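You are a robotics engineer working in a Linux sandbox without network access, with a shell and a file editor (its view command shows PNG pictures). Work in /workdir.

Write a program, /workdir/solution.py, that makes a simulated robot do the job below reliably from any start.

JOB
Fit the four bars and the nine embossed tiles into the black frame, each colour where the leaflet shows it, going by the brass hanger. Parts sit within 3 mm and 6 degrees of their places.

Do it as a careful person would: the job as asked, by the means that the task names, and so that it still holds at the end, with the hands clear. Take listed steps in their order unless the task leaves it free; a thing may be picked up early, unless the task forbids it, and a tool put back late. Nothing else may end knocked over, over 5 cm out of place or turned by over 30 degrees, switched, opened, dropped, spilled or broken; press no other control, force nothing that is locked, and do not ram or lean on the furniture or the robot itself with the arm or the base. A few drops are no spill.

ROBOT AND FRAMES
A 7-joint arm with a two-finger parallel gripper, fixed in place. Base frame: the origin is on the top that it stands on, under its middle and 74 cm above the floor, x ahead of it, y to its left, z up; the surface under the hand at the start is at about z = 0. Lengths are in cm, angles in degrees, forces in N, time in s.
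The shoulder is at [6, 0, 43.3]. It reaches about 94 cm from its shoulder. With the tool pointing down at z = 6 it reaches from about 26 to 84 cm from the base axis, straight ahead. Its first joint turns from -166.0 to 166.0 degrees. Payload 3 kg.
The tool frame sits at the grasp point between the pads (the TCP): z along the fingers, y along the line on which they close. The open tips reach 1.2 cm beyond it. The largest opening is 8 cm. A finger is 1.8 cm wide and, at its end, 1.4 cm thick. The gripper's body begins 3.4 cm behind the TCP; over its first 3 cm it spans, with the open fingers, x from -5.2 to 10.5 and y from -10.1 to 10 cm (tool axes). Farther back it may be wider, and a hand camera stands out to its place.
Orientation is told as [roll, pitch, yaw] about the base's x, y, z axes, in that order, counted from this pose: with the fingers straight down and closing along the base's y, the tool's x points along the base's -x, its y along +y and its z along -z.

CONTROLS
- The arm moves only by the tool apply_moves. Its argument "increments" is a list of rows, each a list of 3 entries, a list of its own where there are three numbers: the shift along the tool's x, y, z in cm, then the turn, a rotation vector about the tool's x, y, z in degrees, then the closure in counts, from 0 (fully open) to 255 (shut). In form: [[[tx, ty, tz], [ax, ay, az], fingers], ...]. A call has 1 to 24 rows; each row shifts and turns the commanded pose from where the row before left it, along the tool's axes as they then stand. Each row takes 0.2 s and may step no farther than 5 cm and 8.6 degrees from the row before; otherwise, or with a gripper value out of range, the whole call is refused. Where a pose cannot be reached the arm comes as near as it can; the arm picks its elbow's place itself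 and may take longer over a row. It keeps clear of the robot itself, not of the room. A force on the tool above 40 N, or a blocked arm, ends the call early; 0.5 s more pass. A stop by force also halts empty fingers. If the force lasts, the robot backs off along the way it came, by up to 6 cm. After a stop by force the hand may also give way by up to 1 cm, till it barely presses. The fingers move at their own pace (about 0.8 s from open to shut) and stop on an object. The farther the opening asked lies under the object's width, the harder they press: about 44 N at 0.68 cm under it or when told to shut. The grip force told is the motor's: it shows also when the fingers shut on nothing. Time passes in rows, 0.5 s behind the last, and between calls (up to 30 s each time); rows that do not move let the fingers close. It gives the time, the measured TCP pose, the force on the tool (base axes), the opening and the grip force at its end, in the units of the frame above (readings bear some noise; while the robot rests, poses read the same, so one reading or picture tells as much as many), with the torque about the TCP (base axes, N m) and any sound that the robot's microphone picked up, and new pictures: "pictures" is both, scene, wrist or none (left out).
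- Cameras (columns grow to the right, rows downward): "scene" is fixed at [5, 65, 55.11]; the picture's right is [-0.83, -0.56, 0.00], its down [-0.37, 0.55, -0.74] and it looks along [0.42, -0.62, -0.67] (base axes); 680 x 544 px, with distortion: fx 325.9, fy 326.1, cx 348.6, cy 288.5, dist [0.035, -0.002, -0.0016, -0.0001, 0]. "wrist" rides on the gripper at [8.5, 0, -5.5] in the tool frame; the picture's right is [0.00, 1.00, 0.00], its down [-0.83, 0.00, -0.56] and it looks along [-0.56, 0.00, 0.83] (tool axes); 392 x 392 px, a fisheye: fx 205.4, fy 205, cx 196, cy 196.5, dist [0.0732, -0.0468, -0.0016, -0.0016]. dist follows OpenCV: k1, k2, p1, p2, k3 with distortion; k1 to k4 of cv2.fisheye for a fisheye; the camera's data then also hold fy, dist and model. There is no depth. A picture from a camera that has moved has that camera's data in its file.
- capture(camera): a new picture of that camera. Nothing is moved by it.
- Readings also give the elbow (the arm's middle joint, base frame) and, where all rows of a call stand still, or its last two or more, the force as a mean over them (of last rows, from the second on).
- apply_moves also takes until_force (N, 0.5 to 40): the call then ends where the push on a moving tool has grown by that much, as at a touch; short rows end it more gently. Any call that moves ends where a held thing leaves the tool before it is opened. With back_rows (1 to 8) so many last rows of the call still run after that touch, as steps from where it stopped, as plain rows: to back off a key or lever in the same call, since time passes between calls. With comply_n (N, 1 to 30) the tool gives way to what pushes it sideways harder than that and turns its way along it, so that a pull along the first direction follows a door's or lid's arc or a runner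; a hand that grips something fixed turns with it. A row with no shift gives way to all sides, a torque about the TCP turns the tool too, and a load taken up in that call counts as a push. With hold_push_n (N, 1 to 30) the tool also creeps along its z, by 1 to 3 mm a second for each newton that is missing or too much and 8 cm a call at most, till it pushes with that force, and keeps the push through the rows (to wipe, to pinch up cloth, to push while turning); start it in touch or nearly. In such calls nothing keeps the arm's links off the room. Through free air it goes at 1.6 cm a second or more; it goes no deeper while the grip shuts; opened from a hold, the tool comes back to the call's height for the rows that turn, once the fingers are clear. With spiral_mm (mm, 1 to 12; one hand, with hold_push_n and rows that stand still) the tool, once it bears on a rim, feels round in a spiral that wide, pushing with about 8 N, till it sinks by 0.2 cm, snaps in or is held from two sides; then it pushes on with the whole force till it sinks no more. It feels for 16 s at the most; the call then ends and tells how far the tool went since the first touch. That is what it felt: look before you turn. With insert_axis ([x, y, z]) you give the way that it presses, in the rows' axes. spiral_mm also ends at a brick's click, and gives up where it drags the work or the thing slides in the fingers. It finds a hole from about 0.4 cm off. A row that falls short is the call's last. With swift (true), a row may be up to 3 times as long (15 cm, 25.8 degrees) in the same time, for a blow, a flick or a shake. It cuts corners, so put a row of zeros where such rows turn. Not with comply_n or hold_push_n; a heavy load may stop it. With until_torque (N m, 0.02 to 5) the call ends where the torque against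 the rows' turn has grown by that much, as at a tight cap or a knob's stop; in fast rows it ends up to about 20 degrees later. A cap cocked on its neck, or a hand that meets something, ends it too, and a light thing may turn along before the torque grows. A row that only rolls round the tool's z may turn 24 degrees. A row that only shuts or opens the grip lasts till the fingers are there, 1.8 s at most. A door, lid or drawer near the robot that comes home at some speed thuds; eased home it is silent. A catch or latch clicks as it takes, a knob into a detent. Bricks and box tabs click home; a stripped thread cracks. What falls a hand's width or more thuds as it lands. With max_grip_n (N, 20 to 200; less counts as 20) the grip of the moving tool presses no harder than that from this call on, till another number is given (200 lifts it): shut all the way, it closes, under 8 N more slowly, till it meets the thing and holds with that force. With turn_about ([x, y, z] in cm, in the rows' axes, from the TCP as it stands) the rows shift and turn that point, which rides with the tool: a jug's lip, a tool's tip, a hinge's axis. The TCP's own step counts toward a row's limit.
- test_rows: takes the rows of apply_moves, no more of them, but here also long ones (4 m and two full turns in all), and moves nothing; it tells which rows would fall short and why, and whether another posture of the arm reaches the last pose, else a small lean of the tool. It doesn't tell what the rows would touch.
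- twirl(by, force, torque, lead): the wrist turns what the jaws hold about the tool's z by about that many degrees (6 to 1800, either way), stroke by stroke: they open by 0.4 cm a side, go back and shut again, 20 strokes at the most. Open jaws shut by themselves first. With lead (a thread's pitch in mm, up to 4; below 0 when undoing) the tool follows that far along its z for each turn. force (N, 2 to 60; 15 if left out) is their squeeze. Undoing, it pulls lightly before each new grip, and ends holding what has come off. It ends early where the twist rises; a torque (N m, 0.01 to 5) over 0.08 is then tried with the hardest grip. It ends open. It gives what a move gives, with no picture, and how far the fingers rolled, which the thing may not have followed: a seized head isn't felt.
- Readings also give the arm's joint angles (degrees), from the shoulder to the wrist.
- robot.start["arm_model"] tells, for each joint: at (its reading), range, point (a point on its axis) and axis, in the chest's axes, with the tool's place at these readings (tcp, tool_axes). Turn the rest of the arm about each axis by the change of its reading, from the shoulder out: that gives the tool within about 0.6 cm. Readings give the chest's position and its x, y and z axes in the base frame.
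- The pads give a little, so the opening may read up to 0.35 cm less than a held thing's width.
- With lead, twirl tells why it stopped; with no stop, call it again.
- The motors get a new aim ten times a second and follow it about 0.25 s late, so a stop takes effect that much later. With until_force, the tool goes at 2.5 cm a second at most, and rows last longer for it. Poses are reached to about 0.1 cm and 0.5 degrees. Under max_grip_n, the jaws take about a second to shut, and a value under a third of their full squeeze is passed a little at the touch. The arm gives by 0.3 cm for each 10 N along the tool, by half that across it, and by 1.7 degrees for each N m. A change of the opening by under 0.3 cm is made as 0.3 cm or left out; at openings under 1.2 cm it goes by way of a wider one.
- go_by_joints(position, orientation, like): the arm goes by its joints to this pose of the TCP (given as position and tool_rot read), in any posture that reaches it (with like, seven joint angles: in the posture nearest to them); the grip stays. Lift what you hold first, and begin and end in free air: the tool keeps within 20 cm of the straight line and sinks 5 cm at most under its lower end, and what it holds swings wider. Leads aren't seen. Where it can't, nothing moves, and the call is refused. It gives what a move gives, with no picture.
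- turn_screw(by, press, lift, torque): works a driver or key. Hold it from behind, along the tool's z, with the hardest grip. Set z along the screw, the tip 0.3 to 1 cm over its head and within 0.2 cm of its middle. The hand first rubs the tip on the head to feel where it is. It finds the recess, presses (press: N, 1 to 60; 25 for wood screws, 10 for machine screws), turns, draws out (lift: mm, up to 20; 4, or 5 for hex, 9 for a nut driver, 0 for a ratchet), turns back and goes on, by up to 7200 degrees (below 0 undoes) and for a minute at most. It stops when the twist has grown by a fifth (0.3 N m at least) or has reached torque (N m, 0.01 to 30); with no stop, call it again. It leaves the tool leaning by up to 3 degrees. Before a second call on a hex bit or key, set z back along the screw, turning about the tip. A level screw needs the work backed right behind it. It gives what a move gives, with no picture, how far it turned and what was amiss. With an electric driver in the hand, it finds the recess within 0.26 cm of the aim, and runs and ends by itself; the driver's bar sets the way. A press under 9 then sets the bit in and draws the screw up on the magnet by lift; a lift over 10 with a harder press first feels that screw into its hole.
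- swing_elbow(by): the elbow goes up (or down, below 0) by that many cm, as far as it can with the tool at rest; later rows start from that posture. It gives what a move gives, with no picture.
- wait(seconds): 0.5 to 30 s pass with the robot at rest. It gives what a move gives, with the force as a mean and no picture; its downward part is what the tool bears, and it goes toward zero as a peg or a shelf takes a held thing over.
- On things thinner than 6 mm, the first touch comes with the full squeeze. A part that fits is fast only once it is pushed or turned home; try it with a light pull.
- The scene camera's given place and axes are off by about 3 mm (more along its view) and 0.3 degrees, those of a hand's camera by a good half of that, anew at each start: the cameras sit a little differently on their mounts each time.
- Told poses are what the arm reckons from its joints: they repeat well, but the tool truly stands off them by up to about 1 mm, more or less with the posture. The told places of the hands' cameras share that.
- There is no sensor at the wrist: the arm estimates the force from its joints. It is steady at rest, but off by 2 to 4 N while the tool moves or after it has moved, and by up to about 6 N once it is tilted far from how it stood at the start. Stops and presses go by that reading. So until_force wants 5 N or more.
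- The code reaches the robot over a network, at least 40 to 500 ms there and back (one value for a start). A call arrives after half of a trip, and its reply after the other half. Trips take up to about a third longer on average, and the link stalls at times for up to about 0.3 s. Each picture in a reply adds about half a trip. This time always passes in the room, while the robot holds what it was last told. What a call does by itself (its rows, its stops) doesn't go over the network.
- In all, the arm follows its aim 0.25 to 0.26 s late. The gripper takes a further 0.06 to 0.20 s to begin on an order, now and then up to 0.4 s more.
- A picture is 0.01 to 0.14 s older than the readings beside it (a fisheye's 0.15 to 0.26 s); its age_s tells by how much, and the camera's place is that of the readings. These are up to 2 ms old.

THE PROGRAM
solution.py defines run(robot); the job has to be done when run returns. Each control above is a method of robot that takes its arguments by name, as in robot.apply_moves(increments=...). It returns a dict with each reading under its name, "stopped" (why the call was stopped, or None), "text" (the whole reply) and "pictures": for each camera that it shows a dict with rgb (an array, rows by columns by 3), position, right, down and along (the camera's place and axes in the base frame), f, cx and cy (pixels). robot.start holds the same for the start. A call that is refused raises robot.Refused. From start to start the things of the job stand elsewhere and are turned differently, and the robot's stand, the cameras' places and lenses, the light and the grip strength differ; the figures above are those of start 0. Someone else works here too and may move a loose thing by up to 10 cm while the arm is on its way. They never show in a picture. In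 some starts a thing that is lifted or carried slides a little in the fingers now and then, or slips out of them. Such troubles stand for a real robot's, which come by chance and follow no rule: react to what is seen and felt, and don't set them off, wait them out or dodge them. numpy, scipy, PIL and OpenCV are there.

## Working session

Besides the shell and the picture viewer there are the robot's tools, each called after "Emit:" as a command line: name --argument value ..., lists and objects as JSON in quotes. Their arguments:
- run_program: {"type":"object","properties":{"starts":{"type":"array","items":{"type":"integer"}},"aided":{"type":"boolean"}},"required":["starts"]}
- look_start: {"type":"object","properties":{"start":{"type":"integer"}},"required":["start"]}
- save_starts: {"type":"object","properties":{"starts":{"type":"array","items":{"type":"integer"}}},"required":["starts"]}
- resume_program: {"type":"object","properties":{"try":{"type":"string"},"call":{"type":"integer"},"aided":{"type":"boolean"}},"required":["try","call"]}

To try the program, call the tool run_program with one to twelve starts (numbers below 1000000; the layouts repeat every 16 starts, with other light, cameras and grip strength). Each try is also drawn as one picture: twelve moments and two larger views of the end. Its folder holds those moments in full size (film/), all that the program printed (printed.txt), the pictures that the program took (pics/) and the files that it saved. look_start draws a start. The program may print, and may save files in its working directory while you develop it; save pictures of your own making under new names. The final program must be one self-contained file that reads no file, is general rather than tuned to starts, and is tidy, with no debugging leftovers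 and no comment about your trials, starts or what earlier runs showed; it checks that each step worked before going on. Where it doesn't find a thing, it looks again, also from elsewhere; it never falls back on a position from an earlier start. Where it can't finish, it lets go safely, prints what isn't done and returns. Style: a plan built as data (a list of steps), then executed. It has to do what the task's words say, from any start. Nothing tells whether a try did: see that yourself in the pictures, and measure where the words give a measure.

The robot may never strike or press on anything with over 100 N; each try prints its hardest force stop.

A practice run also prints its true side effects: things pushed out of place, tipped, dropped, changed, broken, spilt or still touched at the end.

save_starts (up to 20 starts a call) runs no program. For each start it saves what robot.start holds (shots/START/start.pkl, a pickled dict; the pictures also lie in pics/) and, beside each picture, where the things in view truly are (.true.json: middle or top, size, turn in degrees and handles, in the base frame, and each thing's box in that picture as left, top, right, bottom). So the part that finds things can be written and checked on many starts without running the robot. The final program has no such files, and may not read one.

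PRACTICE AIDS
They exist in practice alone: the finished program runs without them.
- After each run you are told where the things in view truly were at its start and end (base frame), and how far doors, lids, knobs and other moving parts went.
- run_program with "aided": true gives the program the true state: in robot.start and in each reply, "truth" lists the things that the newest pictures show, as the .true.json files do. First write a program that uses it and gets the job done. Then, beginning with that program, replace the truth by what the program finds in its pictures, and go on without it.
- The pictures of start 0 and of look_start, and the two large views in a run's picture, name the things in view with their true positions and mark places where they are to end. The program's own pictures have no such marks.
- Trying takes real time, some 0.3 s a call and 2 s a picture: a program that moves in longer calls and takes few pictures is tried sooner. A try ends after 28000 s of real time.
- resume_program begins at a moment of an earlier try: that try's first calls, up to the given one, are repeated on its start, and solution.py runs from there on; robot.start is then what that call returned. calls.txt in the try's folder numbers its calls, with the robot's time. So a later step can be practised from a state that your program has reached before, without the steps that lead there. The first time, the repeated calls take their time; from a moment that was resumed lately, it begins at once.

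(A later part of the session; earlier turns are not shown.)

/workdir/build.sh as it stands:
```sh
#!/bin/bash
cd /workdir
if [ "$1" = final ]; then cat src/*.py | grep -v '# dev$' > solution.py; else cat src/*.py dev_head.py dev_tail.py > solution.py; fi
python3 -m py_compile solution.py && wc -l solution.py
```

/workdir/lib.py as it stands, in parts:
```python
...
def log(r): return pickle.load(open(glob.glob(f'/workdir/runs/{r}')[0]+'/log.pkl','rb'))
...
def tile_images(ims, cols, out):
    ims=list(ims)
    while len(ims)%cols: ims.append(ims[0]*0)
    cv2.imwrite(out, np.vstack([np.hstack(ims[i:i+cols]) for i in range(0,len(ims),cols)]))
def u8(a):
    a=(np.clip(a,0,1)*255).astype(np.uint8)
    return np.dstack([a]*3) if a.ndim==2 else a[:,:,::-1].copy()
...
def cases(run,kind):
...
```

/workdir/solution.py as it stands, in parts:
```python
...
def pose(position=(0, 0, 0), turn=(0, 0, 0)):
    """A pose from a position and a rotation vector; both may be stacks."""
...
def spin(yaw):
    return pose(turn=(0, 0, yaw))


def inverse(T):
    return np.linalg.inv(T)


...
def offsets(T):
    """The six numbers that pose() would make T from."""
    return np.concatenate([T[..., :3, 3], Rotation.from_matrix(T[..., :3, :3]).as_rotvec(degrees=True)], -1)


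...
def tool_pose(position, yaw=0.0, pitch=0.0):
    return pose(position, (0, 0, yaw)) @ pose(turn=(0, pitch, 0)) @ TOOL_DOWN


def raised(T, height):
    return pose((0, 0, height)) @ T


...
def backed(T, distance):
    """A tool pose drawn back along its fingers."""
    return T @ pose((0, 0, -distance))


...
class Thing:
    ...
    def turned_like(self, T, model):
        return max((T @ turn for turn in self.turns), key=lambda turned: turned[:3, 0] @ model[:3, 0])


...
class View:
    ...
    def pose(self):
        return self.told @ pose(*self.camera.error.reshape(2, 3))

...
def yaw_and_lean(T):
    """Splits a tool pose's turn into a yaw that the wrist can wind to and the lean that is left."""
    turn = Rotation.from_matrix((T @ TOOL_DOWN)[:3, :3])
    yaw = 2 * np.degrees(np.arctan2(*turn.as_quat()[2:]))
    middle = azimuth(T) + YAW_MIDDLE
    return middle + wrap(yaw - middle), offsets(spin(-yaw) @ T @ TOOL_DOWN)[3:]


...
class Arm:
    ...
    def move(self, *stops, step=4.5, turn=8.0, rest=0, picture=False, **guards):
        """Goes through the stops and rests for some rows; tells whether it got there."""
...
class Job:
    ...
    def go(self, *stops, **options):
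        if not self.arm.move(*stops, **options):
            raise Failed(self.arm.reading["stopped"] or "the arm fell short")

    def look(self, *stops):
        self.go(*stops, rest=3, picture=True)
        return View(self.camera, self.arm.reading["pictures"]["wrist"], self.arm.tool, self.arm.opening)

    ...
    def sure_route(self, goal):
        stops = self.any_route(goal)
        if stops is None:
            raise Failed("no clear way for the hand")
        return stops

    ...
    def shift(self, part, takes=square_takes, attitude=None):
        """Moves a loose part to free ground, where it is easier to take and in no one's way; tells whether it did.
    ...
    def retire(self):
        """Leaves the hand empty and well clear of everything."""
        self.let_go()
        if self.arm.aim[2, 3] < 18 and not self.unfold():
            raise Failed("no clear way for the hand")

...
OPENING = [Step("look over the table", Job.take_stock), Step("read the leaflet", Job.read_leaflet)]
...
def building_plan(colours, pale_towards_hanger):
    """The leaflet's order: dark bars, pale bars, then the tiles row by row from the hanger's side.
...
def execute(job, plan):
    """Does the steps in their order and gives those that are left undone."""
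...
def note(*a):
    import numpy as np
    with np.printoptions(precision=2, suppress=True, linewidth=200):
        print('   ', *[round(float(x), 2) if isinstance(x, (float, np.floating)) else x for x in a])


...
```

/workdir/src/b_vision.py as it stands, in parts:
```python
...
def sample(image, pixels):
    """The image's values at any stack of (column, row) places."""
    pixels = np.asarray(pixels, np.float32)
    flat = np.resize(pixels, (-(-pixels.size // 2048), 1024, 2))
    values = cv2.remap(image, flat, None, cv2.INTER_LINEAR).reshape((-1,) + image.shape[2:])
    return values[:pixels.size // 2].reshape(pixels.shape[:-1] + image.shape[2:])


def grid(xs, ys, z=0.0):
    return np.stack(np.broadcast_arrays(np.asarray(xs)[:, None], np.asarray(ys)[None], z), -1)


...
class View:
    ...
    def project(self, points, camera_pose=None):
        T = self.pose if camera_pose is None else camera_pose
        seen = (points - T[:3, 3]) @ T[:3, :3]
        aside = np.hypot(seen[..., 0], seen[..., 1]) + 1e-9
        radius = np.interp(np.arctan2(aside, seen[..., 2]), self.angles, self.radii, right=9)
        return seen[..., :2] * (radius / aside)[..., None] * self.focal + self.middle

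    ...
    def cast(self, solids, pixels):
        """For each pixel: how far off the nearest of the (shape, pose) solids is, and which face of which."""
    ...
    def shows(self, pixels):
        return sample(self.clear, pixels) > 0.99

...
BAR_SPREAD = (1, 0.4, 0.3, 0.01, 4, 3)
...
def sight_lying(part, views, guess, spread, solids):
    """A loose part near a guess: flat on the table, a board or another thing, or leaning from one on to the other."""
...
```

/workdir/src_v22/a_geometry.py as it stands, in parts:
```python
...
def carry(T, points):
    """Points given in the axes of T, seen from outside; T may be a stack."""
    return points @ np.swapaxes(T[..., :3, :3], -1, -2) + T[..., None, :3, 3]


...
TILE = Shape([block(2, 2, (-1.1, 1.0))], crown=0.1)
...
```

```bash
cd /workdir; cat dev_roll2.py; echo ------; cat dev_roll.py; echo ------; cat dev_head.py dev_tail.py; echo -----; cat lib.py ed.py; ls runs | tail -30
```

```text
# dev: roll trials with truth
def _run(robot):
    job = Job(robot); execute(job, OPENING); b = job.bench; arm = job.arm
    rng = np.random.default_rng(1)
    def truth(part):
        c = [t for t in arm.reading.get('truth', []) if t['name'].startswith(part.kind)]
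        return min(c, key=lambda t: np.linalg.norm(t['centre'] - part.pose[:3, 3]))
    part = min((p for p in b.parts[:4] if p.kind == 'pale'), key=lambda p: abs(p.pose[0, 3] - 25)); execute(job, building_plan(*job.layout)[:1])
    job.shift(part); arm.asked = 0
    for k, (bite, press, lean) in enumerate(itertools.product((0.35, 0.6, 0.85), (0.25, 0.5), (10, 30))):
        side = (-1, 1)[k % 2]
        def arc_(turn):
            pivot = part.pose @ spin(90 * side) @ pose((0.6, 0, -0.6))
            hand = pose(turn=(0, -lean, 0)) @ pose((0.9, 0, 0)) @ backed(tool_pose((0, 0, 0), turn), 1.2)
            return [pivot @ pose(turn=(0, a, 0)) @ pose((-bite, 0, 1.2), (0, -a, 0)) @ hand for a in range(0, 91, 10)]
        turn = min((0, 180), key=lambda t: abs(yaw_and_lean(arc_(t)[0])[0] - 90))
        job.look(*job.sure_route(raised(arc_(turn)[0], 4))); t = truth(part)
        part.pose = part.turned_like(pose(t['centre'], (0, 0, t['yaw'])), part.pose); arc = arc_(turn); p0 = part.pose
        job.go(raised(arc[0], 0.8), rest=3); arm.move(raised(arc[0], -0.4), step=0.1, until_force=5)
        lower = arm.aim[2, 3] - arc[0][2, 3] - press; out = [t['tilt']]
        for group in (arc[0:1], arc[1:3], arc[3:5], arc[5:7], arc[7:9], arc[9:]):
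            arm.move(*[raised(T, lower) for T in group], step=0.12); job.look(); t = truth(part)
            out.append((t['tilt'], round(side * float((inverse(p0) @ np.r_[t['centre'], 1])[1]), 1), round(arm.reading['wrist_force'][2])))
        job.look(raised(arm.aim, 4)); t = truth(part); part.pose = part.turned_like(pose(t['centre'], (0, 0, t['yaw'])), part.pose)
        note('TRIAL', bite, press, lean, round(lower + press, 2), *out, t['tilt'])
    job.retire()
------


# dev: roll bars and record look-rounds
def _run(robot):
    job = Job(robot); execute(job, OPENING); b = job.bench
    execute(job, building_plan(*job.layout)[:1])
    rng = np.random.default_rng(int(abs(robot.start['position'][1]) * 100))
    def truth(part):
        c = [t for t in job.arm.reading.get('truth', []) if t['name'].startswith(part.kind)]
        return min(c, key=lambda t: np.linalg.norm(t['centre'] - part.pose[:3, 3]))
    def round_(part, state):
        job.arm.asked = FULL_OPENING
        views = job.look_round(moved_to(part.pose, x=max(part.pose[0, 3], 31)), 9, 2)
        t = truth(part); old = part.pose
        rough = part.turned_like(pose(t['centre'], (0, 0, t['yaw'])), old)
        part.pose = sight_lying(part, views, rough, np.array(BAR_SPREAD) * .5, b.solids(part)).pose
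        note('ROUND', part.kind, len(views), offsets(inverse(old) @ part.pose), 'tilt', t['tilt'], 'err', part.pose[:3, 3] - t['centre'])
        return views, t
    for part in [p for p in b.parts[:4] if p.slot is None][:2]:
        try:
            job.shift(part); state = 0
            views, t = round_(part, state); last = t['tilt']; side = int(rng.choice([-1, 1]))
            record('bar', views=views, part=part, guess=part.pose, solids=b.solids(part), state=0)
            for k in range(5):
                bite = float(rng.choice([0.2, 0.35, 0.5]))
                press = float(rng.choice([0.2, 0.3, 0.4])); ok = job.roll(part, side, bite, press); note('ROLL', part.kind, side, bite, press, ok)
                if not ok: job.shift(part)
                views, t = round_(part, state)
                if abs(t['tilt'] - last) > 45: state += side
                last = t['tilt']
                record('bar', views=views, part=part, guess=part.pose, solids=b.solids(part), state=state)
        except Failed as e:
            print('Trouble', part.kind, e); job.let_go()
    job.retire()
------
def note(*a):
    import numpy as np
    with np.printoptions(precision=2, suppress=True, linewidth=200):
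        print('   ', *[round(float(x), 2) if isinstance(x, (float, np.floating)) else x for x in a])


RECORDS = []


def record(kind, **k):
    """Keeps the inputs of a vision step for offline replay."""
    def plain(v):
        if isinstance(v, View): return ('view', v.told, v.camera.white, v.camera.error)
        if isinstance(v, Thing): return ('thing', v.kind, plain(v.shape))
        if isinstance(v, Shape): return ('shape', next(n for n, s in globals().items() if s is v))
        if isinstance(v, (list, tuple)): return [plain(x) for x in v]
        return v
    RECORDS.append((kind, {n: plain(v) for n, v in k.items()}))


DEBUG = []


class _Log:
    def __init__(s, robot):
        s._r = robot; s.seen = set(); s.start = robot.start; s.Refused = robot.Refused; s.log = [('start', {}, robot.start)]
    def __getattr__(s, name):
        f = getattr(s._r, name)
        def call(**kw):
            try:
                out = f(**kw)
            except s.Refused as e:
                s.log.append((name, kw, 'refused ' + str(e))); print('      !!', len(s.log) - 1, name, 'refused', e); raise
            s.log.append((name, kw, out))
            extra = [l for l in out['text'].split('\n') if l.split(':')[0] not in ('time_s', 'position', 'tool_rot', 'wrist_force', 'moment', 'opening', 'gripper_force', 'joint angles', 'elbow', 'chest position', 'chest axes', 'every row is in reach', 'taken', 'mean force', "joints allow a turn about the tool's z of") and not (l.startswith("hardest") and l in s.seen)]; s.seen.update(extra)
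            extra = [l for l in extra if not l.startswith("stops so far")]
            if extra: print('      ##', len(s.log) - 1, name, ' | '.join(extra)[:130])
            return out
        return call
_run = run
def run(robot):
    import pickle, sys, traceback, builtins
    log = _Log(robot); lines = []; g = globals()
    def _print(*a):
        lines.append(f'{len(log.log) - 1:4d} ' + ' '.join(str(x) for x in a))
    g['print'] = _print
    try:
        _run(log)
    except Exception:
        _print('CRASH', traceback.format_exc())
    finally:
        pickle.dump(log.log, open('log.pkl', 'wb')); pickle.dump(RECORDS, open('records.pkl', 'wb')); open('notes.txt', 'w').write('\n'.join(lines) + '\n')
        builtins.print('\n'.join(l[:150] if 'CRASH' not in l else l[-700:] for l in lines if l[5] != ' ' or 'press' in l or 'staging' in l or 'unfolded' in l)[-900:])
-----
import pickle, glob, sys, time
import numpy as np
exec(open('/workdir/dev_head.py').read()); exec(''.join(open(f).read() for f in sorted(glob.glob('/workdir/src/*.py'))))
np.set_printoptions(precision=2, suppress=True, linewidth=200)
def log(r): return pickle.load(open(glob.glob(f'/workdir/runs/{r}')[0]+'/log.pkl','rb'))
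def toolof(r):
    T = pose(r["position"]); T[:3, :3] = Rotation.from_euler("xyz", r["tool_rot"], degrees=True).as_matrix(); return T @ TOOL_DOWN
def viewof(cam, r): return View(cam, r['pictures']['wrist'], toolof(r), r['opening'])
def tile_images(ims, cols, out):
    ims=list(ims)
    while len(ims)%cols: ims.append(ims[0]*0)
    cv2.imwrite(out, np.vstack([np.hstack(ims[i:i+cols]) for i in range(0,len(ims),cols)]))
def u8(a):
    a=(np.clip(a,0,1)*255).astype(np.uint8)
    return np.dstack([a]*3) if a.ndim==2 else a[:,:,::-1].copy()
def draw(view, solids, scale=2, crop=None):
    im=cv2.resize(u8(view.raw),None,fx=scale,fy=scale,interpolation=cv2.INTER_CUBIC)
    for k,(sh,T) in enumerate(solids):
        n,f,a,st=edge_marks(sh,T,view,[s for j,s in enumerate(solids) if j!=k],1.5)
        for p in view.project(carry(T,n)):
            x,y=((p+.5)*scale).astype(int)
            im[max(y-1,0):y+1,max(x-1,0):x+1]=(0,255,0)
    if crop is not None:
        x0,y0,w,h=[int(c*scale) for c in crop]; im=im[y0:y0+h,x0:x0+w]
    return im[::-1,::-1]
def truths(L, calls):
    T=[]
    for i in calls:
        for t in L[i][2].get('truth',[]):
            if t not in T: T.append(t)
    return T
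import json
COL=dict(zip(itertools.product((1,0,-1),repeat=2),'red blue yellow green silver pink purple orange teal'.split()))
def true_bench(s):
    TR=[]
    for f in glob.glob(f'/workdir/shots/{s}/pics/*scene*.true.json'):
        j=json.load(open(f)); TR+= j if isinstance(j,list) else j.get('things',j.get('truth'))
    b=Bench()
    for t in TR:
        n=t['name']; c=np.array(t['centre'])
        if n=='tile frame': T=pose(c*(1,1,0),(0,0,t['yaw']+90)); b.frame.pose=T@pose((-.65,0,0))
        elif 'leaflet' in n: b.leaflet.pose=pose(c*(1,1,0),(0,0,t['yaw']+90))@pose((-9.65,0,.55),(0,29.4,0))
        elif 'board' not in n:
            p=next((p for p in b.parts if p.pose is None and n.startswith(p.kind)),None)
            if p: p.pose=pose(c,(0,0,t['yaw']))
    return b
import re
def setup(run):
    L=log(run); txt=open(glob.glob(f'/workdir/runs/{run}')[0]+'/notes.txt').read()
    m=re.search(r'frame \d \[(.*?)\] \S+ \[(.*?)\]',txt); f=np.array(m[1].split(),float)
    cam=Camera(); pics=[i for i,(n,kw,r) in enumerate(L) if i and isinstance(r,dict) and r.get('pictures')]
    vs=[viewof(cam,L[i][2]) for i in pics[:4]]; cam.balance(vs); cam.error=np.array(m[2].split(),float)
    return L,cam,pose(f[:3],f[3:]),pics
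def tpose(t): return pose(t['centre'],(0,0,t['yaw']))
def cases(run,kind):
    L=log(run); pics=[(i,np.array(r['pictures']['wrist']['position']),np.array(r['pictures']['wrist']['along'])) for i,(n,kw,r) in enumerate(L) if i and isinstance(r,dict) and r.get('pictures')]
    at=[0]
    def back(v):
        if isinstance(v,tuple) and v[0]=='view':
            m=[i for i,p,a in pics if abs(p-v[1][:3,3]).max()<1e-6]; i=min(m,key=lambda i:abs(i-at[0])); at[0]=i
            cam=Camera(); cam.white,cam.error=v[2:]; w=viewof(cam,L[i][2]); w.call=i; w.truth=L[i][2].get('truth',[]); return w
        if isinstance(v,tuple) and v[0]=='thing': return Thing(v[1],back(v[2]))
        if isinstance(v,tuple) and v[0]=='shape': return globals()[v[1]]
        if isinstance(v,list): return [back(x) for x in v]
        return v
    import types
    for k,d in pickle.load(open(f'/workdir/runs/{run}/records.pkl','rb')):
        if k==kind: yield types.SimpleNamespace(run=run,**{n:back(v) for n,v in d.items()})
def truth_of(views,part,T):
    c=[t for v in views for t in v.truth if t['name'].startswith(part.kind)]
    return min(c,key=lambda t:np.linalg.norm(t['centre']-T[:3,3]),default=None)
def miss(T,t,part):
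    return np.r_[T[:3,3]-t['centre'],wrap(heading(T)-t['yaw'],90 if part.shape is TILE else 180),tilt(T)-t['tilt']]
def sub(f,a,b,n=1):
    f='/workdir/src/'+{'a':'a_geometry','b':'b_vision','c':'c_arm','d':'d_bench','e':'e_job','f':'f_plan','g':'g_run'}[f]+'.py' if len(f)==1 else f
    s=open(f).read(); assert s.count(a)>=1,(f,a); assert n==0 or s.count(a)==n,(f,a,s.count(a)); open(f,'w').write(s.replace(a,b))
def cut(f,a,b,new):
    f='/workdir/src/'+{'a':'a_geometry','b':'b_vision','c':'c_arm','d':'d_bench','e':'e_job','f':'f_plan','g':'g_run'}[f]+'.py'
    s=open(f).read(); i=s.index(a); j=s.index(b,i) if b else len(s); open(f,'w').write(s[:i]+new+s[j:])
019_start62
019_start63
020_start11
020_start7
021_start11
021_start13
021_start2
021_start4
022_start3
022_start8
023_start1
023_start3
023_start6
023_start8
024_start64
024_start65
024_start66
024_start67
024_start68
024_start69
024_start70
024_start71
024_start72
024_start73
024_start74
024_start75
025_start2
026_start2
027_start2
028_start2
```

```bash
cd /workdir; cat > dev_roll3.py <<'EOF'


# dev: roll trials with the inner edge of a pad
def _run(robot):
    job = Job(robot); execute(job, OPENING); b = job.bench; arm = job.arm
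    def truth(part):
        c = [t for t in arm.reading.get('truth', []) if t['name'].startswith(part.kind)]
        return min(c, key=lambda t: np.linalg.norm(t['centre'] - part.pose[:3, 3]))
    part = min((p for p in b.parts[:4] if p.kind == 'pale'), key=lambda p: abs(p.pose[0, 3] - 25)); execute(job, building_plan(*job.layout)[:1])
    job.shift(part); arm.asked = 2.4
    note('AT', offsets(part.pose))
    home = part.pose
    for k, (press, bite) in enumerate(itertools.product((0.15, 0.3, 0.45), (0.2, 0.3, 0.4, 0.5, 0.6, 0.3, 0.4))):
        side = -1 if (inverse(home) @ part.pose)[1, 3] > 0 else 1
        def arc_(turn):
            pivot = part.pose @ spin(90 * side) @ pose((0.6, 0, -0.6))
            hand = backed(tool_pose((-arm.opening / 2, 0, 0), turn), 1.2)
            return [pivot @ pose(turn=(0, a, 0)) @ pose((-bite, 0, 1.2), (0, -a, 0)) @ hand for a in range(0, 61, 10)]
        turn = min((90, -90), key=lambda t: abs(yaw_and_lean(arc_(t)[0])[0] - 60))
        job.look(*job.sure_route(raised(arc_(turn)[0], 4))); t = truth(part)
        part.pose = part.turned_like(pose(t['centre'], (0, 0, t['yaw'])), part.pose); arc = arc_(turn); p0 = part.pose
        job.go(raised(arc[0], 0.8), rest=3); arm.move(raised(arc[0], -0.4), step=0.1, until_force=5)
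        lower = arm.aim[2, 3] - arc[0][2, 3] - press; out = [t['tilt']]
        for group in (arc[0:4], arc[4:]):
            arm.move(*[raised(T, lower) for T in group], step=0.12); job.look(); t = truth(part)
            out.append((t['tilt'], round(side * float((inverse(p0) @ np.r_[t['centre'], 1])[1]), 1), round(arm.reading['wrist_force'][2])))
        job.look(raised(arm.aim, 4)); t = truth(part); part.pose = part.turned_like(pose(t['centre'], (0, 0, t['yaw'])), part.pose)
        note('TRIAL', side, bite, press, round(lower + press, 2), *out, t['tilt'], round(side * float((inverse(p0) @ np.r_[t['centre'], 1])[1]), 1), 'OK' if abs(t['tilt'] - out[0]) > 45 else 'no')
    job.retire()
EOF
./build.sh && cat dev_roll3.py >> solution.py
```

```text
1851 solution.py
```

Emit:
run_program --starts '[2]' --aided true

```text
start 2: the program ran to its end; ended at 419 s after 246 calls; force stops 0; side effects: none; picture: runs/029_start2/film.png
truly, at the start (base frame, cm): tile frame middle [33.4, 30.8, 0.9], turned -82.0 degrees; dark bar middle [13.0, 60.2, 1.1], turned -133.0 degrees; dark bar middle [31.4, 59.8, 1.4], turned -90.0 degrees; pale bar middle [25.6, 64.3, 1.4], turned 81.0 degrees; pale bar middle [35.9, 53.4, 1.4], turned 75.0 degrees; purple embossed tile middle [27.4, 3.1, 1.9], turned -53.0 degrees; orange embossed tile middle [42.0, -5.8, 1.7], turned 3.0 degrees; teal embossed tile middle [21.1, 6.2, 1.9], turned -98.0 degrees; green embossed tile middle [20.1, -1.4, 1.9], turned -98.0 degrees; silver embossed tile middle [41.6, 13.9, 1.9], turned -63.0 degrees; pink embossed tile middle [22.1, 13.7, 1.9], turned -98.0 degrees; red embossed tile middle [39.8, 2.0, 1.9], turned -127.0 degrees; blue embossed tile middle [30.2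, 14.6, 1.9], turned 131.0 degrees; yellow embossed tile middle [26.4, -5.0, 1.9], turned 89.0 degrees; tile panel leaflet middle [56.3, 40.1, 13.3], turned -89.0 degrees; inked tile board middle [29.5, 4.0, 0.4], turned -98.0 degrees
truly, at the end (base frame, cm): tile frame middle [33.6, 31.0, 0.9], turned -82.0 degrees; dark bar middle [12.9, 60.3, 1.1], turned -133.0 degrees; dark bar middle [35.6, 31.2, 1.2], turned -82.0 degrees; pale bar middle [32.0, 63.5, 1.4], turned 93.0 degrees; pale bar middle [35.9, 53.5, 1.4], turned 76.0 degrees; purple embossed tile middle [27.4, 3.1, 1.9], turned -53.0 degrees; orange embossed tile middle [42.0, -5.8, 1.7], turned 3.0 degrees; teal embossed tile middle [21.1, 6.2, 1.9], turned -98.0 degrees; green embossed tile middle [20.1, -1.4, 1.9], turned -98.0 degrees; silver embossed tile middle [41.6, 13.9, 1.9], turned -63.0 degrees; pink embossed tile middle [22.1, 13.7, 1.9], turned -98.0 degrees; red embossed tile middle [39.8, 2.0, 1.9], turned -127.0 degrees; blue embossed tile middle [30.2, 14.6, 1.9], turned 131.0 degrees; yellow embossed tile middle [26.4, -5.0, 1.9], turned 89.0 degrees; frame bar board middle [29.9, 60.9, 0.4], turned -90.0 degrees; tile panel leaflet middle [56.3, 40.1, 13.3], turned -89.0 degrees
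  18     unfolded 0 0 [36. 60. 16. -0. -0. 90.] [ 63.  42.   0.  98.  -0.  39. -26.]
  40     staging pale bar square_takes
 246     unfolded 0 0 [38. 63. 19. -0. -0. 93.] [ 62.  46.   2.  87.  -2.  48. -29.]
```

```bash
cd /workdir; grep -E "TRIAL|AT |CRASH" runs/029_start2/notes.txt
```

```text
  55     AT [32.06 64.03  1.37 -0.16  0.   89.6 ]
  64     TRIAL 1 0.2 0.15 0.02 0 (35, 0.4, 1) (45, 0.4, -1) 45 0.4 no
  73     TRIAL -1 0.3 0.15 -0.4 45 (90, -0.8, -1) (90, -0.4, -1) 90 -0.4 no
  82     TRIAL -1 0.4 0.15 0.03 90 (69, 0.3, 1) (90, -0.1, 0) 90 -0.1 no
  91     TRIAL -1 0.5 0.15 0.02 90 (67, 0.3, 2) (90, -0.2, 0) 90 -0.2 no
 100     TRIAL -1 0.6 0.15 0.01 90 (81, 0.1, 0) (53, 0.5, 0) 90 -0.0 no
 109     TRIAL -1 0.3 0.15 0.02 90 (60, 0.3, 2) (45, 0.5, 0) 45 0.5 no
 118     TRIAL -1 0.4 0.15 -0.4 45 (90, -0.7, -2) (90, -0.4, 0) 90 -0.4 no
 127     TRIAL -1 0.2 0.3 0.01 90 (55, 0.4, 2) (0, 0.4, 1) 0 0.4 OK
 136     TRIAL -1 0.3 0.3 0.01 0 (31, 0.4, 2) (90, 0.3, 0) 90 0.3 OK
 145     TRIAL -1 0.4 0.3 -0.01 90 (121, 0.5, 4) (180, 0.2, 0) 180 0.2 OK
 154     TRIAL -1 0.5 0.3 -0.01 180 (157, 0.4, 1) (90, 0.3, -1) 90 0.3 OK
 163     TRIAL 1 0.6 0.3 0.0 90 (91, 0.7, 2) (101, 0.9, 10) 90 0.8 no
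 172     TRIAL -1 0.3 0.3 0.01 90 (56, 0.4, 2) (0, 0.4, -1) 0 0.4 OK
 181     TRIAL -1 0.4 0.3 0.0 0 (35, 0.4, 3) (90, 0.5, 0) 90 0.5 OK
 190     TRIAL 1 0.2 0.45 0.02 90 (7, 0.5, 0) (0, 0.4, -1) 0 0.4 OK
 199     TRIAL -1 0.3 0.45 0.03 0 (37, 0.4, 4) (90, 0.2, -1) 90 0.2 OK
 208     TRIAL 1 0.4 0.45 0.01 90 (47, 0.5, 4) (0, 0.1, 0) 0 0.1 OK
 217     TRIAL -1 0.5 0.45 -0.01 0 (31, 0.4, 3) (90, -0.0, -1) 90 -0.0 OK
 226     TRIAL -1 0.6 0.45 0.01 90 (114, 0.3, 4) (180, -0.0, 0) 180 -0.0 OK
 235     TRIAL -1 0.3 0.45 0.02 180 (142, 0.4, 4) (90, 0.2, 0) 90 0.2 OK
 244     TRIAL 1 0.4 0.45 0.03 90 (124, 0.4, 7) (180, 0.2, -1) 180 0.2 OK
```

```bash
cd /workdir; export OMP_NUM_THREADS=1; cat > t44.py <<'EOF'
from lib import *
ims=[]
for run in sys.argv[1:]:
    for c in cases(run,'bar'):
        row=[]
        for v in c.views[:4]:
            p=v.project(c.guess[None,:3,3])[0]
            im=cv2.getRectSubPix(u8(v.raw),(130,130),(float(p[0]),float(p[1])))
            im=cv2.resize(im,None,fx=1.5,fy=1.5,interpolation=cv2.INTER_CUBIC); cv2.putText(im,f'{c.part.kind} {c.state}',(3,14),0,.5,(0,0,255),1); row.append(im)
        while len(row)<4: row.append(row[0]*0)
        ims+=row
print(len(ims)//4)
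tile_images(ims,8,'m.png')
EOF
python3 t44.py 026_start2; grep -E "ROUND|ROLL" runs/026_start2/notes.txt
```

```text
12
  64     ROUND pale 4 [ 0.06 -0.08  0.05 -0.2   0.2  -0.04] tilt 0 err [ 0.09 -0.01  0.03]
  71     ROLL pale -1 0.5 0.4 True
  79     ROUND pale 4 [ 0.06 -0.71  0.   -0.    0.    0.03] tilt 90 err [0.1  0.05 0.03]
  86     ROLL pale -1 0.2 0.3 True
  94     ROUND pale 4 [ 0.06  0.16 -0.01  0.   -0.    0.  ] tilt 90 err [0.13 0.01 0.03]
 101     ROLL pale -1 0.35 0.4 True
 109     ROUND pale 4 [0.08 0.13 0.01 0.   0.   0.05] tilt 90 err [0.1  0.09 0.03]
 116     ROLL pale -1 0.2 0.3 True
 124     ROUND pale 4 [-0.   -0.74 -0.02  0.   -0.   -0.24] tilt 180 err [0.15 0.08 0.02]
 131     ROLL pale -1 0.5 0.4 True
 139     ROUND pale 4 [ 0.08  0.07  0.03 -0.    0.    0.03] tilt 180 err [0.08 0.07 0.05]
 163     ROUND dark 4 [-0.12  0.03 -0.48  0.2   0.11 -2.68] tilt 0 err [0.15 0.07 0.02]
 168     ROLL dark 1 0.5 0.4 True
 178     ROUND dark 4 [-0.02 -0.13 -0.   -0.    0.    0.05] tilt 0 err [ 0.08 -0.    0.02]
 183     ROLL dark 1 0.2 0.2 True
 193     ROUND dark 4 [-0.01 -0.21 -0.    0.   -0.   -0.98] tilt 0 err [0.09 0.01 0.02]
 198     ROLL dark 1 0.2 0.2 True
 208     ROUND dark 4 [-0.13 -0.25  0.01 -0.    0.    0.27] tilt 0 err [0.14 0.05 0.03]
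 213     ROLL dark 1 0.35 0.4 True
 223     ROUND dark 4 [-0.05  0.37 -0.   -0.   -0.   -1.81] tilt 90 err [0.17 0.07 0.02]
 228     ROLL dark 1 0.5 0.3 True
 238     ROUND dark 4 [-0.05 -0.21 -0.01  0.    0.   -0.04] tilt 90 err [0.13 0.07 0.01]
```

View /workdir/m.png

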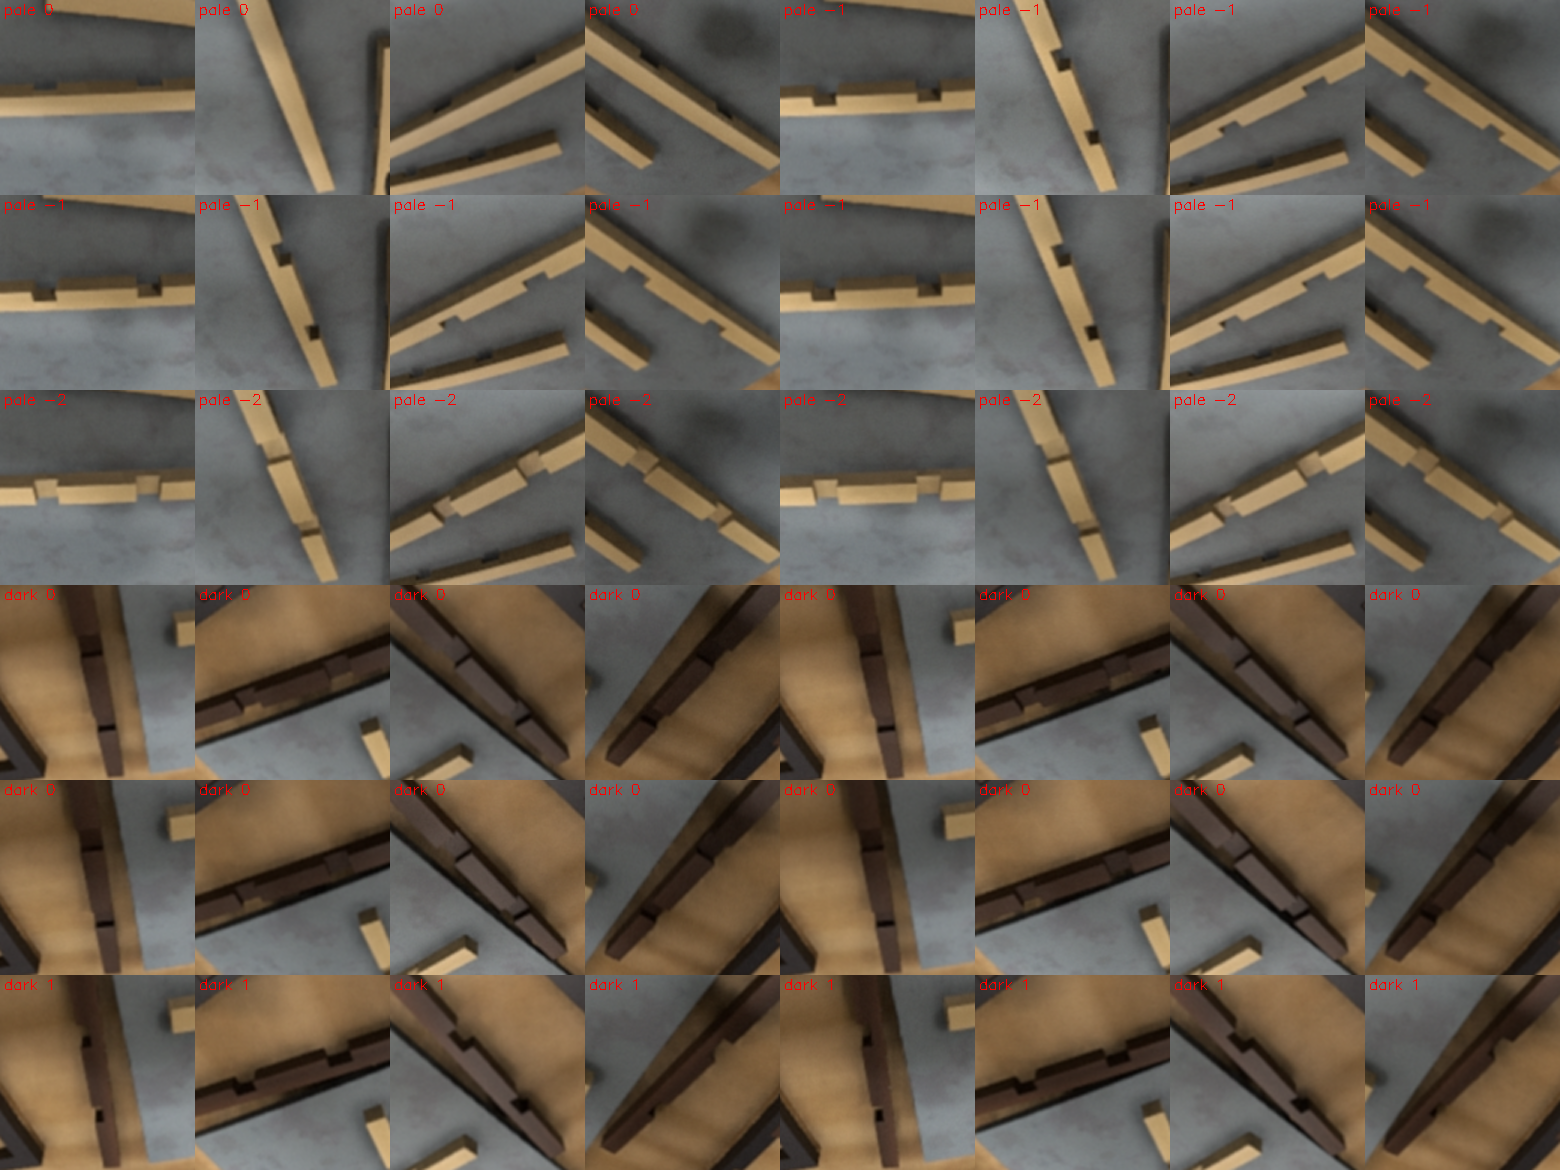

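```bash
cd /workdir; export OMP_NUM_THREADS=1; cat > t45.py <<'EOF'
from lib import *
def dense(part, T, views, solids):
    patch = np.concatenate([grid(side * np.arange(1.2, 4.2, 0.08), np.arange(-0.6, 0.61, 0.08), z).reshape(-1, 3) for side in (1, -1) for z in (0.6, 0, -0.5)])
    out = np.zeros(4)
    for view in views:
        pixels = np.unique(np.round(view.project(carry(T, patch))), axis=0)
        pixels = pixels[view.shows(pixels)]
        if not len(pixels): continue
        colours = np.log(sample(view.raw, pixels) + 0.05)
        for q in range(4):
            face = view.cast([(part.shape, T @ pose(turn=(90 * q, 0, 0))), *solids], pixels)[1]
            out[q] += sum(np.abs(colours[face == f] - np.median(colours[face == f], 0)).sum() for f in np.unique(face))
    return out / out.min()
def lines(part, T, views, solids):
    xs = np.arange(-1.0, 1.01, 0.1)
    vals = []
    for view in views:
        def var(x):
            pts = carry(T, grid(x + xs, [-0.33, 0.33], 0.6)); px = view.project(pts)
            if not view.shows(px).all(): return None
            c = np.log(sample(view.raw, px) + 0.05)
            return np.linalg.norm(c - np.linspace(c[0], c[-1], len(xs)), axis=-1).max(0)
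        for s in (1, -1):
            a, b, c = var(2.7 * s), var(0), var(5.4 * s)
            if a is not None and b is not None and c is not None: vals.append(np.r_[a, np.minimum(b, c)])
    return np.mean(vals, 0)
for run in sys.argv[1:]:
    for c in cases(run,'bar'):
        t0=time.time(); d=dense(c.part,c.guess,c.views,c.solids); t1=time.time()-t0
        print(run,c.part.kind,'state',c.state,'q',-c.state%4,len(c.views),d,'OK' if d.argmin()==-c.state%4 else 'BAD',lines(c.part,c.guess,c.views,c.solids),round(t1,2))
EOF
python3 t45.py 026_start2 025_start2
```

```text
026_start2 pale state 0 q 0 4 [1.   1.14 1.36 1.16] OK [0.04 0.04 0.03 0.02] 0.2
026_start2 pale state -1 q 1 4 [1.73 1.   1.49 1.79] OK [0.05 1.58 0.03 0.03] 0.2
026_start2 pale state -1 q 1 4 [1.76 1.   1.52 1.83] OK [0.05 1.57 0.03 0.03] 0.2
026_start2 pale state -1 q 1 4 [1.73 1.   1.5  1.8 ] OK [0.06 1.65 0.03 0.03] 0.19
026_start2 pale state -2 q 2 4 [1.74 1.49 1.   1.49] OK [1.16 1.   0.03 0.03] 0.2
026_start2 pale state -2 q 2 4 [1.81 1.52 1.   1.53] OK [1.1  1.04 0.02 0.02] 0.2
026_start2 dark state 0 q 0 4 [1.   1.34 1.52 1.34] OK [1.38 1.48 0.08 0.08] 0.18
026_start2 dark state 0 q 0 4 [1.   1.33 1.49 1.3 ] OK [1.42 1.44 0.05 0.06] 0.18
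026_start2 dark state 0 q 0 4 [1.   1.33 1.45 1.28] OK [1.47 1.46 0.07 0.06] 0.19
026_start2 dark state 0 q 0 4 [1.   1.31 1.45 1.3 ] OK [1.56 1.43 0.06 0.06] 0.19
026_start2 dark state 1 q 3 4 [1.4  1.6  1.51 1.  ] OK [0.1  1.83 0.05 0.05] 0.19
026_start2 dark state 1 q 3 4 [1.38 1.58 1.47 1.  ] OK [0.09 1.85 0.06 0.08] 0.19
025_start2 pale state 0 q 0 4 [1.   1.14 1.31 1.13] OK [0.05 0.04 0.02 0.03] 0.21
025_start2 pale state 0 q 0 4 [1.   1.13 1.32 1.11] OK [0.04 0.04 0.03 0.03] 0.2
025_start2 pale state 0 q 0 4 [1.   1.12 1.32 1.1 ] OK [0.04 0.04 0.03 0.03] 0.2
025_start2 pale state 0 q 0 4 [1.   1.14 1.35 1.13] OK [0.03 0.04 0.03 0.03] 0.21
025_start2 pale state 0 q 0 4 [1.   1.12 1.32 1.12] OK [0.04 0.04 0.02 0.03] 0.21
025_start2 pale state 0 q 0 4 [1.   1.11 1.29 1.1 ] OK [0.04 0.05 0.03 0.02] 0.2
025_start2 dark state 0 q 0 4 [1.   1.36 1.56 1.37] OK [1.37 1.45 0.08 0.08] 0.19
025_start2 dark state 0 q 0 4 [1.   1.33 1.52 1.34] OK [1.39 1.45 0.07 0.07] 0.18
025_start2 dark state 0 q 0 4 [1.   1.35 1.53 1.36] OK [1.38 1.54 0.08 0.06] 0.19
025_start2 dark state 0 q 0 4 [1.   1.35 1.54 1.37] OK [1.37 1.44 0.05 0.07] 0.18
025_start2 dark state 0 q 0 4 [1.   1.35 1.54 1.37] OK [1.35 1.47 0.07 0.06] 0.19
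025_start2 dark state 0 q 0 4 [1.   1.36 1.57 1.37] OK [1.48 1.32 0.07 0.06] 0.19
025_start2 pale state 0 q 0 4 [1.   1.05 1.15 1.05] OK [0.03 0.04 0.03 0.02] 0.2
025_start2 pale state 0 q 0 4 [1.   1.05 1.15 1.04] OK [0.03 0.04 0.02 0.03] 0.21
025_start2 pale state 0 q 0 4 [1.   1.05 1.14 1.04] OK [0.03 0.03 0.03 0.03] 0.21
025_start2 pale state 0 q 0 4 [1.   1.05 1.14 1.05] OK [0.04 0.03 0.03 0.03] 0.22
025_start2 pale state 0 q 0 4 [1.   1.04 1.14 1.06] OK [0.03 0.02 0.03 0.02] 0.2
025_start2 pale state 0 q 0 4 [1.   1.05 1.14 1.05] OK [0.03 0.03 0.03 0.02] 0.2
```

```bash
cd /workdir; export OMP_NUM_THREADS=1; cat > t46.py <<'EOF'
from lib import *
def lines(T, view):
    xs = np.arange(-1.1, 1.11, 0.1); vals = []
    for x in (2.7, -2.7, 0):
        px = view.project(carry(T, grid(x + xs, [-0.33, 0.33], 0.6)))
        c = np.log(sample(view.raw, px) + 0.05)
        v = np.linalg.norm(c - np.linspace(c[0], c[-1], len(xs)), axis=-1).max(0)
        vals.append(v if view.shows(px).all() else v * np.nan)
    return np.concatenate(vals)
out=[]
for run in sys.argv[1:]:
    run=run.split('/')[-1]
    for c in cases(run,'close'):
        if c.part.shape is TILE: continue
        seen = sight_lying(c.part,[c.view],c.guess,np.multiply(BAR_SPREAD,(0.6,0.6,0.6,0.8,0.8,0.6)),c.solids)
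        if seen.grade<0.2: continue
        eye=(inverse(seen.pose)@c.view.pose)[:3,3]
        print(run,c.view.call,c.part.kind,round(seen.grade,2),eye.round(),lines(seen.pose,c.view),flush=True)
EOF
(python3 t46.py runs/019_* > o1.txt &) ; python3 t46.py runs/024_* > o2.txt; sleep 5; cat o1.txt o2.txt | sort -k3,3 -s | cut -c5-
```

```text
start49 21 dark 0.71 [-8.  0. 12.] [2.07 2.66 2.41 2.49 0.1  0.13]
start49 43 dark 0.67 [-8.  0. 12.] [3.54 3.16 2.82 2.67 0.06 0.12]
start51 22 dark 0.74 [-8.  0. 12.] [1.93 2.15 1.39 2.36 0.06 0.11]
start51 44 dark 0.74 [-9. -0. 12.] [1.88 2.1  2.1  1.95 0.11 0.11]
start52 18 dark 0.76 [-9.  0. 12.] [2.26 2.25 2.02 2.03 0.1  0.09]
start52 40 dark 0.69 [-9.  0. 13.] [2.   1.83 1.62 1.52 0.12 0.12]
start53 21 dark 0.68 [-8. -0. 12.] [2.31 2.41 1.82 2.04 0.15 0.16]
start53 43 dark 0.71 [-9. -0. 12.] [2.23 2.31 1.42 1.72 0.16 0.17]
start54 20 dark 0.67 [-9.  0. 12.] [1.88 2.03 1.85 2.03 0.05 0.05]
start54 42 dark 0.55 [-9.  0. 12.] [1.91 2.21 1.43 1.6  0.13 0.14]
start56 21 dark 0.69 [-8. -0. 12.] [2.02 1.98 1.94 2.09 0.09 0.13]
start56 43 dark 0.59 [-9. -0. 11.] [2.2  2.18 1.53 2.1  0.17 0.18]
start57 21 dark 0.62 [-8.  0. 13.] [2.75 2.59 2.   1.99 0.03 0.03]
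start57 43 dark 0.72 [-8.  0. 13.] [1.99 2.08 1.53 1.78 0.05 0.04]
start58 21 dark 0.75 [-9.  0. 12.] [2.27 2.36 2.01 1.99 0.06 0.06]
start58 43 dark 0.59 [-10.   0.  12.] [2.31 2.41 1.26 1.81 0.35 0.29]
start60 22 dark 0.65 [-9. -0. 12.] [2.25 2.36 1.26 1.54 0.21 0.18]
start60 45 dark 0.73 [-8. -0. 12.] [2.3  2.64 1.81 2.4  0.03 0.05]
start61 18 dark 0.67 [-9.  0. 12.] [1.64 1.6  1.77 1.73 0.05 0.04]
start61 40 dark 0.7 [-9. -0. 12.] [1.8  2.03 1.49 1.51 0.07 0.03]
start61 65 dark 0.54 [-6. -0. 14.] [1.87 1.78 0.85 0.81 0.16 0.14]
start62 21 dark 0.76 [-9. -0. 12.] [2.53 2.95 2.02 2.29 0.07 0.08]
start62 43 dark 0.71 [-7.  0. 14.] [2.61 2.58 1.95 1.95 0.1  0.14]
start63 21 dark 0.73 [-9.  0. 12.] [2.05 2.5  2.07 2.22 0.08 0.1 ]
start63 43 dark 0.6 [-9.  0. 13.] [2.59 2.97 2.28 2.46 0.09 0.05]
start64 20 dark 0.66 [-8.  0. 12.] [2.34 2.39 1.81 1.84 0.07 0.05]
start64 42 dark 0.7 [-8.  0. 12.] [2.38 2.51 1.54 1.75 0.06 0.13]
start65 21 dark 0.67 [-8.  0. 12.] [2.18 2.35 1.67 1.45 0.13 0.15]
start65 43 dark 0.54 [-8.  0. 12.] [3.12 2.83 1.83 2.2  0.09 0.07]
start66 21 dark 0.69 [-8. -0. 12.] [2.12 1.99 1.71 1.96 0.1  0.09]
start66 43 dark 0.67 [-9. -0. 12.] [2.33 2.48 1.17 1.65 0.24 0.2 ]
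start66 63 dark 0.6 [-8. -0. 12.] [0.11 2.17 0.07 1.6  0.38 0.29]
start67 22 dark 0.7 [-9. -0. 12.] [2.23 2.35 2.27 2.3  0.1  0.08]
start67 44 dark 0.7 [-8.  0. 12.] [1.98 2.04 2.18 2.33 0.1  0.06]
start68 21 dark 0.71 [-9.  0. 12.] [1.57 1.65 1.53 1.5  0.14 0.18]
start68 43 dark 0.72 [-9.  0. 12.] [2.13 1.9  1.89 1.87 0.13 0.1 ]
start69 21 dark 0.7 [-8.  0. 13.] [2.22 2.3  1.82 1.98 0.14 0.11]
start69 43 dark 0.62 [-8.  0. 13.] [2.71 2.69 1.76 2.11 0.13 0.15]
start70 20 dark 0.68 [-9. -0. 12.] [1.91 2.19 1.79 1.88 0.08 0.05]
start70 42 dark 0.58 [-9. -0. 12.] [2.35 2.46 1.34 1.14 0.14 0.17]
start71 21 dark 0.56 [-8.  0. 12.] [3.38 3.39 2.51 2.85 0.1  0.07]
start71 43 dark 0.64 [-3.  0. 12.] [2.43 2.39 1.08 1.02 0.25 0.34]
start72 21 dark 0.7 [-9.  0. 13.] [2.07 2.12 1.62 1.72 0.04 0.06]
start72 43 dark 0.54 [-9.  0. 12.] [1.81 1.89 1.37 1.31 0.17 0.17]
start73 21 dark 0.66 [-9.  0. 12.] [2.26 2.47 2.25 2.02 0.04 0.02]
start73 44 dark 0.75 [-9.  0. 12.] [1.81 2.25 1.9  2.02 0.05 0.06]
start74 21 dark 0.72 [-9. -0. 12.] [2.27 2.5  2.06 2.34 0.1  0.08]
start74 43 dark 0.62 [-9. -0. 11.] [2.23 2.44 1.4  2.02 0.29 0.24]
start75 22 dark 0.56 [-8.  0. 12.] [1.22 1.1  1.72 1.56 0.14 0.08]
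start75 45 dark 0.69 [-8.  0. 12.] [2.5  2.5  2.09 2.43 0.06 0.04]
start49 65 pale 0.91 [ 2.  0. 15.] [0.1  0.09 0.05 0.04 0.04 0.06]
start49 89 pale 0.82 [-8.  0. 12.] [0.1  0.06 0.16 0.15 0.04 0.07]
start51 66 pale 0.9 [-9. -0. 12.] [0.12 0.05 0.04 0.07 0.04 0.03]
start51 89 pale 0.87 [-9. -0. 12.] [0.08 0.06 0.08 0.12 0.06 0.03]
start52 62 pale 0.9 [-9.  3. 12.] [0.06 0.06 0.11 0.1  0.06 0.1 ]
start52 87 pale 0.91 [-9. -0. 13.] [0.06 0.04 0.05 0.14 0.03 0.03]
start53 65 pale 0.77 [-8. -0. 12.] [0.08 0.11 0.07 0.11 0.1  0.07]
start53 91 pale 0.72 [-8.  0. 12.] [0.06 0.06 0.36 0.15 0.07 0.08]
start54 64 pale 0.84 [-11.   0.  11.] [0.03 0.02 0.03 0.02 0.02 0.03]
start54 87 pale 0.79 [-9.  0. 12.] [0.03 0.02 0.23 0.1  0.01 0.02]
start56 65 pale 0.83 [-8. -0. 12.] [0.04 0.04 0.16 0.09 0.05 0.05]
start56 88 pale 0.88 [-8. -0. 12.] [0.06 0.06 0.05 0.16 0.05 0.04]
start57 67 pale 0.87 [-8.  0. 13.] [0.02 0.02 0.17 0.14 0.02 0.02]
start57 92 pale 0.66 [-8.  0. 12.] [0.26 0.26 0.04 0.02 0.12 0.12]
start58 65 pale 0.9 [-9.  0. 12.] [0.05 0.02 0.04 0.13 0.04 0.03]
start58 92 pale 0.84 [-9.  0. 12.] [0.04 0.04 0.17 0.13 0.03 0.06]
start60 67 pale 0.9 [-9. -0. 12.] [0.02 0.01 0.28 0.1  0.03 0.03]
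start60 90 pale 0.88 [-9. -0. 12.] [0.02 0.02 0.16 0.15 0.13 0.11]
start61 88 pale 0.88 [-9. -0. 12.] [0.03 0.02 0.21 0.17 0.02 0.03]
start61 110 pale 0.9 [-8.  0. 12.] [0.04 0.03 0.19 0.04 0.03 0.03]
start62 65 pale 0.85 [-9. -0. 12.] [0.08 0.03 0.16 0.1  0.03 0.06]
start62 89 pale 0.92 [-9.  0. 12.] [0.05 0.07 0.09 0.09 0.05 0.04]
start63 65 pale 0.84 [-9.  0. 13.] [0.04 0.02 0.1  0.13 0.03 0.04]
start63 102 pale 0.87 [-9.  0. 12.] [0.03 0.04 0.11 0.15 0.05 0.05]
start64 64 pale 0.84 [-8.  0. 13.] [0.05 0.05 0.2  0.21 0.04 0.03]
start64 91 pale 0.87 [-8.  0. 13.] [0.05 0.05 0.26 0.27 0.05 0.05]
start65 65 pale 0.95 [ 2.  0. 15.] [0.05 0.06 0.04 0.05 0.08 0.04]
start65 89 pale 0.93 [-8.  0. 12.] [0.05 0.07 0.16 0.11 0.03 0.04]
start66 85 pale 0.72 [-8. -0. 12.] [0.07 0.05 0.1  0.08 0.06 0.05]
start66 168 pale 0.75 [-8. -0. 12.] [0.09 0.14 0.06 0.05 0.04 0.07]
start66 251 pale 0.77 [-9. -0. 12.] [0.05 0.11 0.05 0.03 0.04 0.03]
start66 334 pale 0.78 [-9.  0. 12.] [0.05 0.05 0.09 0.08 0.11 0.08]
start66 420 pale 0.76 [-8. -0. 12.] [0.08 0.08 0.04 0.04 0.06 0.06]
start66 505 pale 0.85 [-9. -0. 12.] [0.05 0.05 0.05 0.05 0.05 0.06]
start66 589 pale 0.77 [-9. -0. 12.] [0.04 0.04 0.16 0.16 0.03 0.04]
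start66 663 pale 0.83 [-8. -0. 12.] [0.06 0.07 0.04 0.06 0.05 0.06]
start66 746 pale 0.8 [-8. -0. 12.] [0.09 0.1  0.05 0.07 0.07 0.04]
start66 829 pale 0.83 [-8. -0. 12.] [0.04 0.04 0.06 0.1  0.02 0.04]
start66 912 pale 0.84 [-9. -0. 12.] [0.11 0.14 0.05 0.03 0.04 0.03]
start66 995 pale 0.8 [-9. -0. 12.] [0.1  0.11 0.04 0.04 0.07 0.04]
start67 66 pale 0.88 [-8. -0. 12.] [0.06 0.06 0.07 0.14 0.09 0.06]
start67 92 pale 0.91 [-9.  0. 12.] [0.03 0.04 0.08 0.19 0.06 0.05]
start68 65 pale 0.85 [-9.  3. 12.] [0.1  0.12 0.03 0.05 0.12 0.11]
start68 87 pale 0.83 [-9.  0. 12.] [0.07 0.1  0.08 0.05 0.04 0.04]
start69 65 pale 0.91 [-9. -0. 13.] [0.09 0.07 0.06 0.09 0.08 0.06]
start69 88 pale 0.71 [-8.  0. 13.] [0.07 0.04 0.35 0.09 0.04 0.05]
start70 64 pale 0.8 [-11.  -0.  11.] [0.03 0.02 0.02 0.02 0.03 0.02]
start70 87 pale 0.77 [-9. -0. 12.] [0.01 0.04 0.03 0.17 0.02 0.02]
start71 65 pale 0.72 [-8.  0. 12.] [0.07 0.08 0.29 0.29 0.09 0.08]
start71 91 pale 0.87 [-8. -0. 12.] [0.06 0.06 0.26 0.21 0.11 0.08]
start72 65 pale 0.83 [-9.  0. 13.] [0.03 0.01 0.11 0.05 0.02 0.02]
start72 91 pale 0.89 [-9. -0. 13.] [0.04 0.05 0.06 0.12 0.04 0.03]
start73 68 pale 0.85 [-9. -0. 13.] [0.02 0.03 0.1  0.09 0.02 0.02]
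start73 93 pale 0.6 [-8. -0. 12.] [0.23 0.26 0.02 0.03 0.09 0.12]
start73 125 pale 0.82 [-9.  0. 12.] [0.04 0.02 0.04 0.14 0.04 0.02]
start74 65 pale 0.87 [-9. -0. 12.] [0.04 0.03 0.17 0.22 0.03 0.05]
start74 92 pale 0.85 [-9. -0. 12.] [0.04 0.04 0.21 0.17 0.06 0.03]
start74 111 pale 0.85 [-9. -0. 12.] [0.05 0.05 0.12 0.16 0.04 0.03]
start75 70 pale 0.86 [-9.  0. 12.] [0.02 0.02 0.25 0.09 0.02 0.04]
start75 94 pale 0.89 [-9. -0. 12.] [0.02 0.04 0.22 0.2  0.03 0.03]
```

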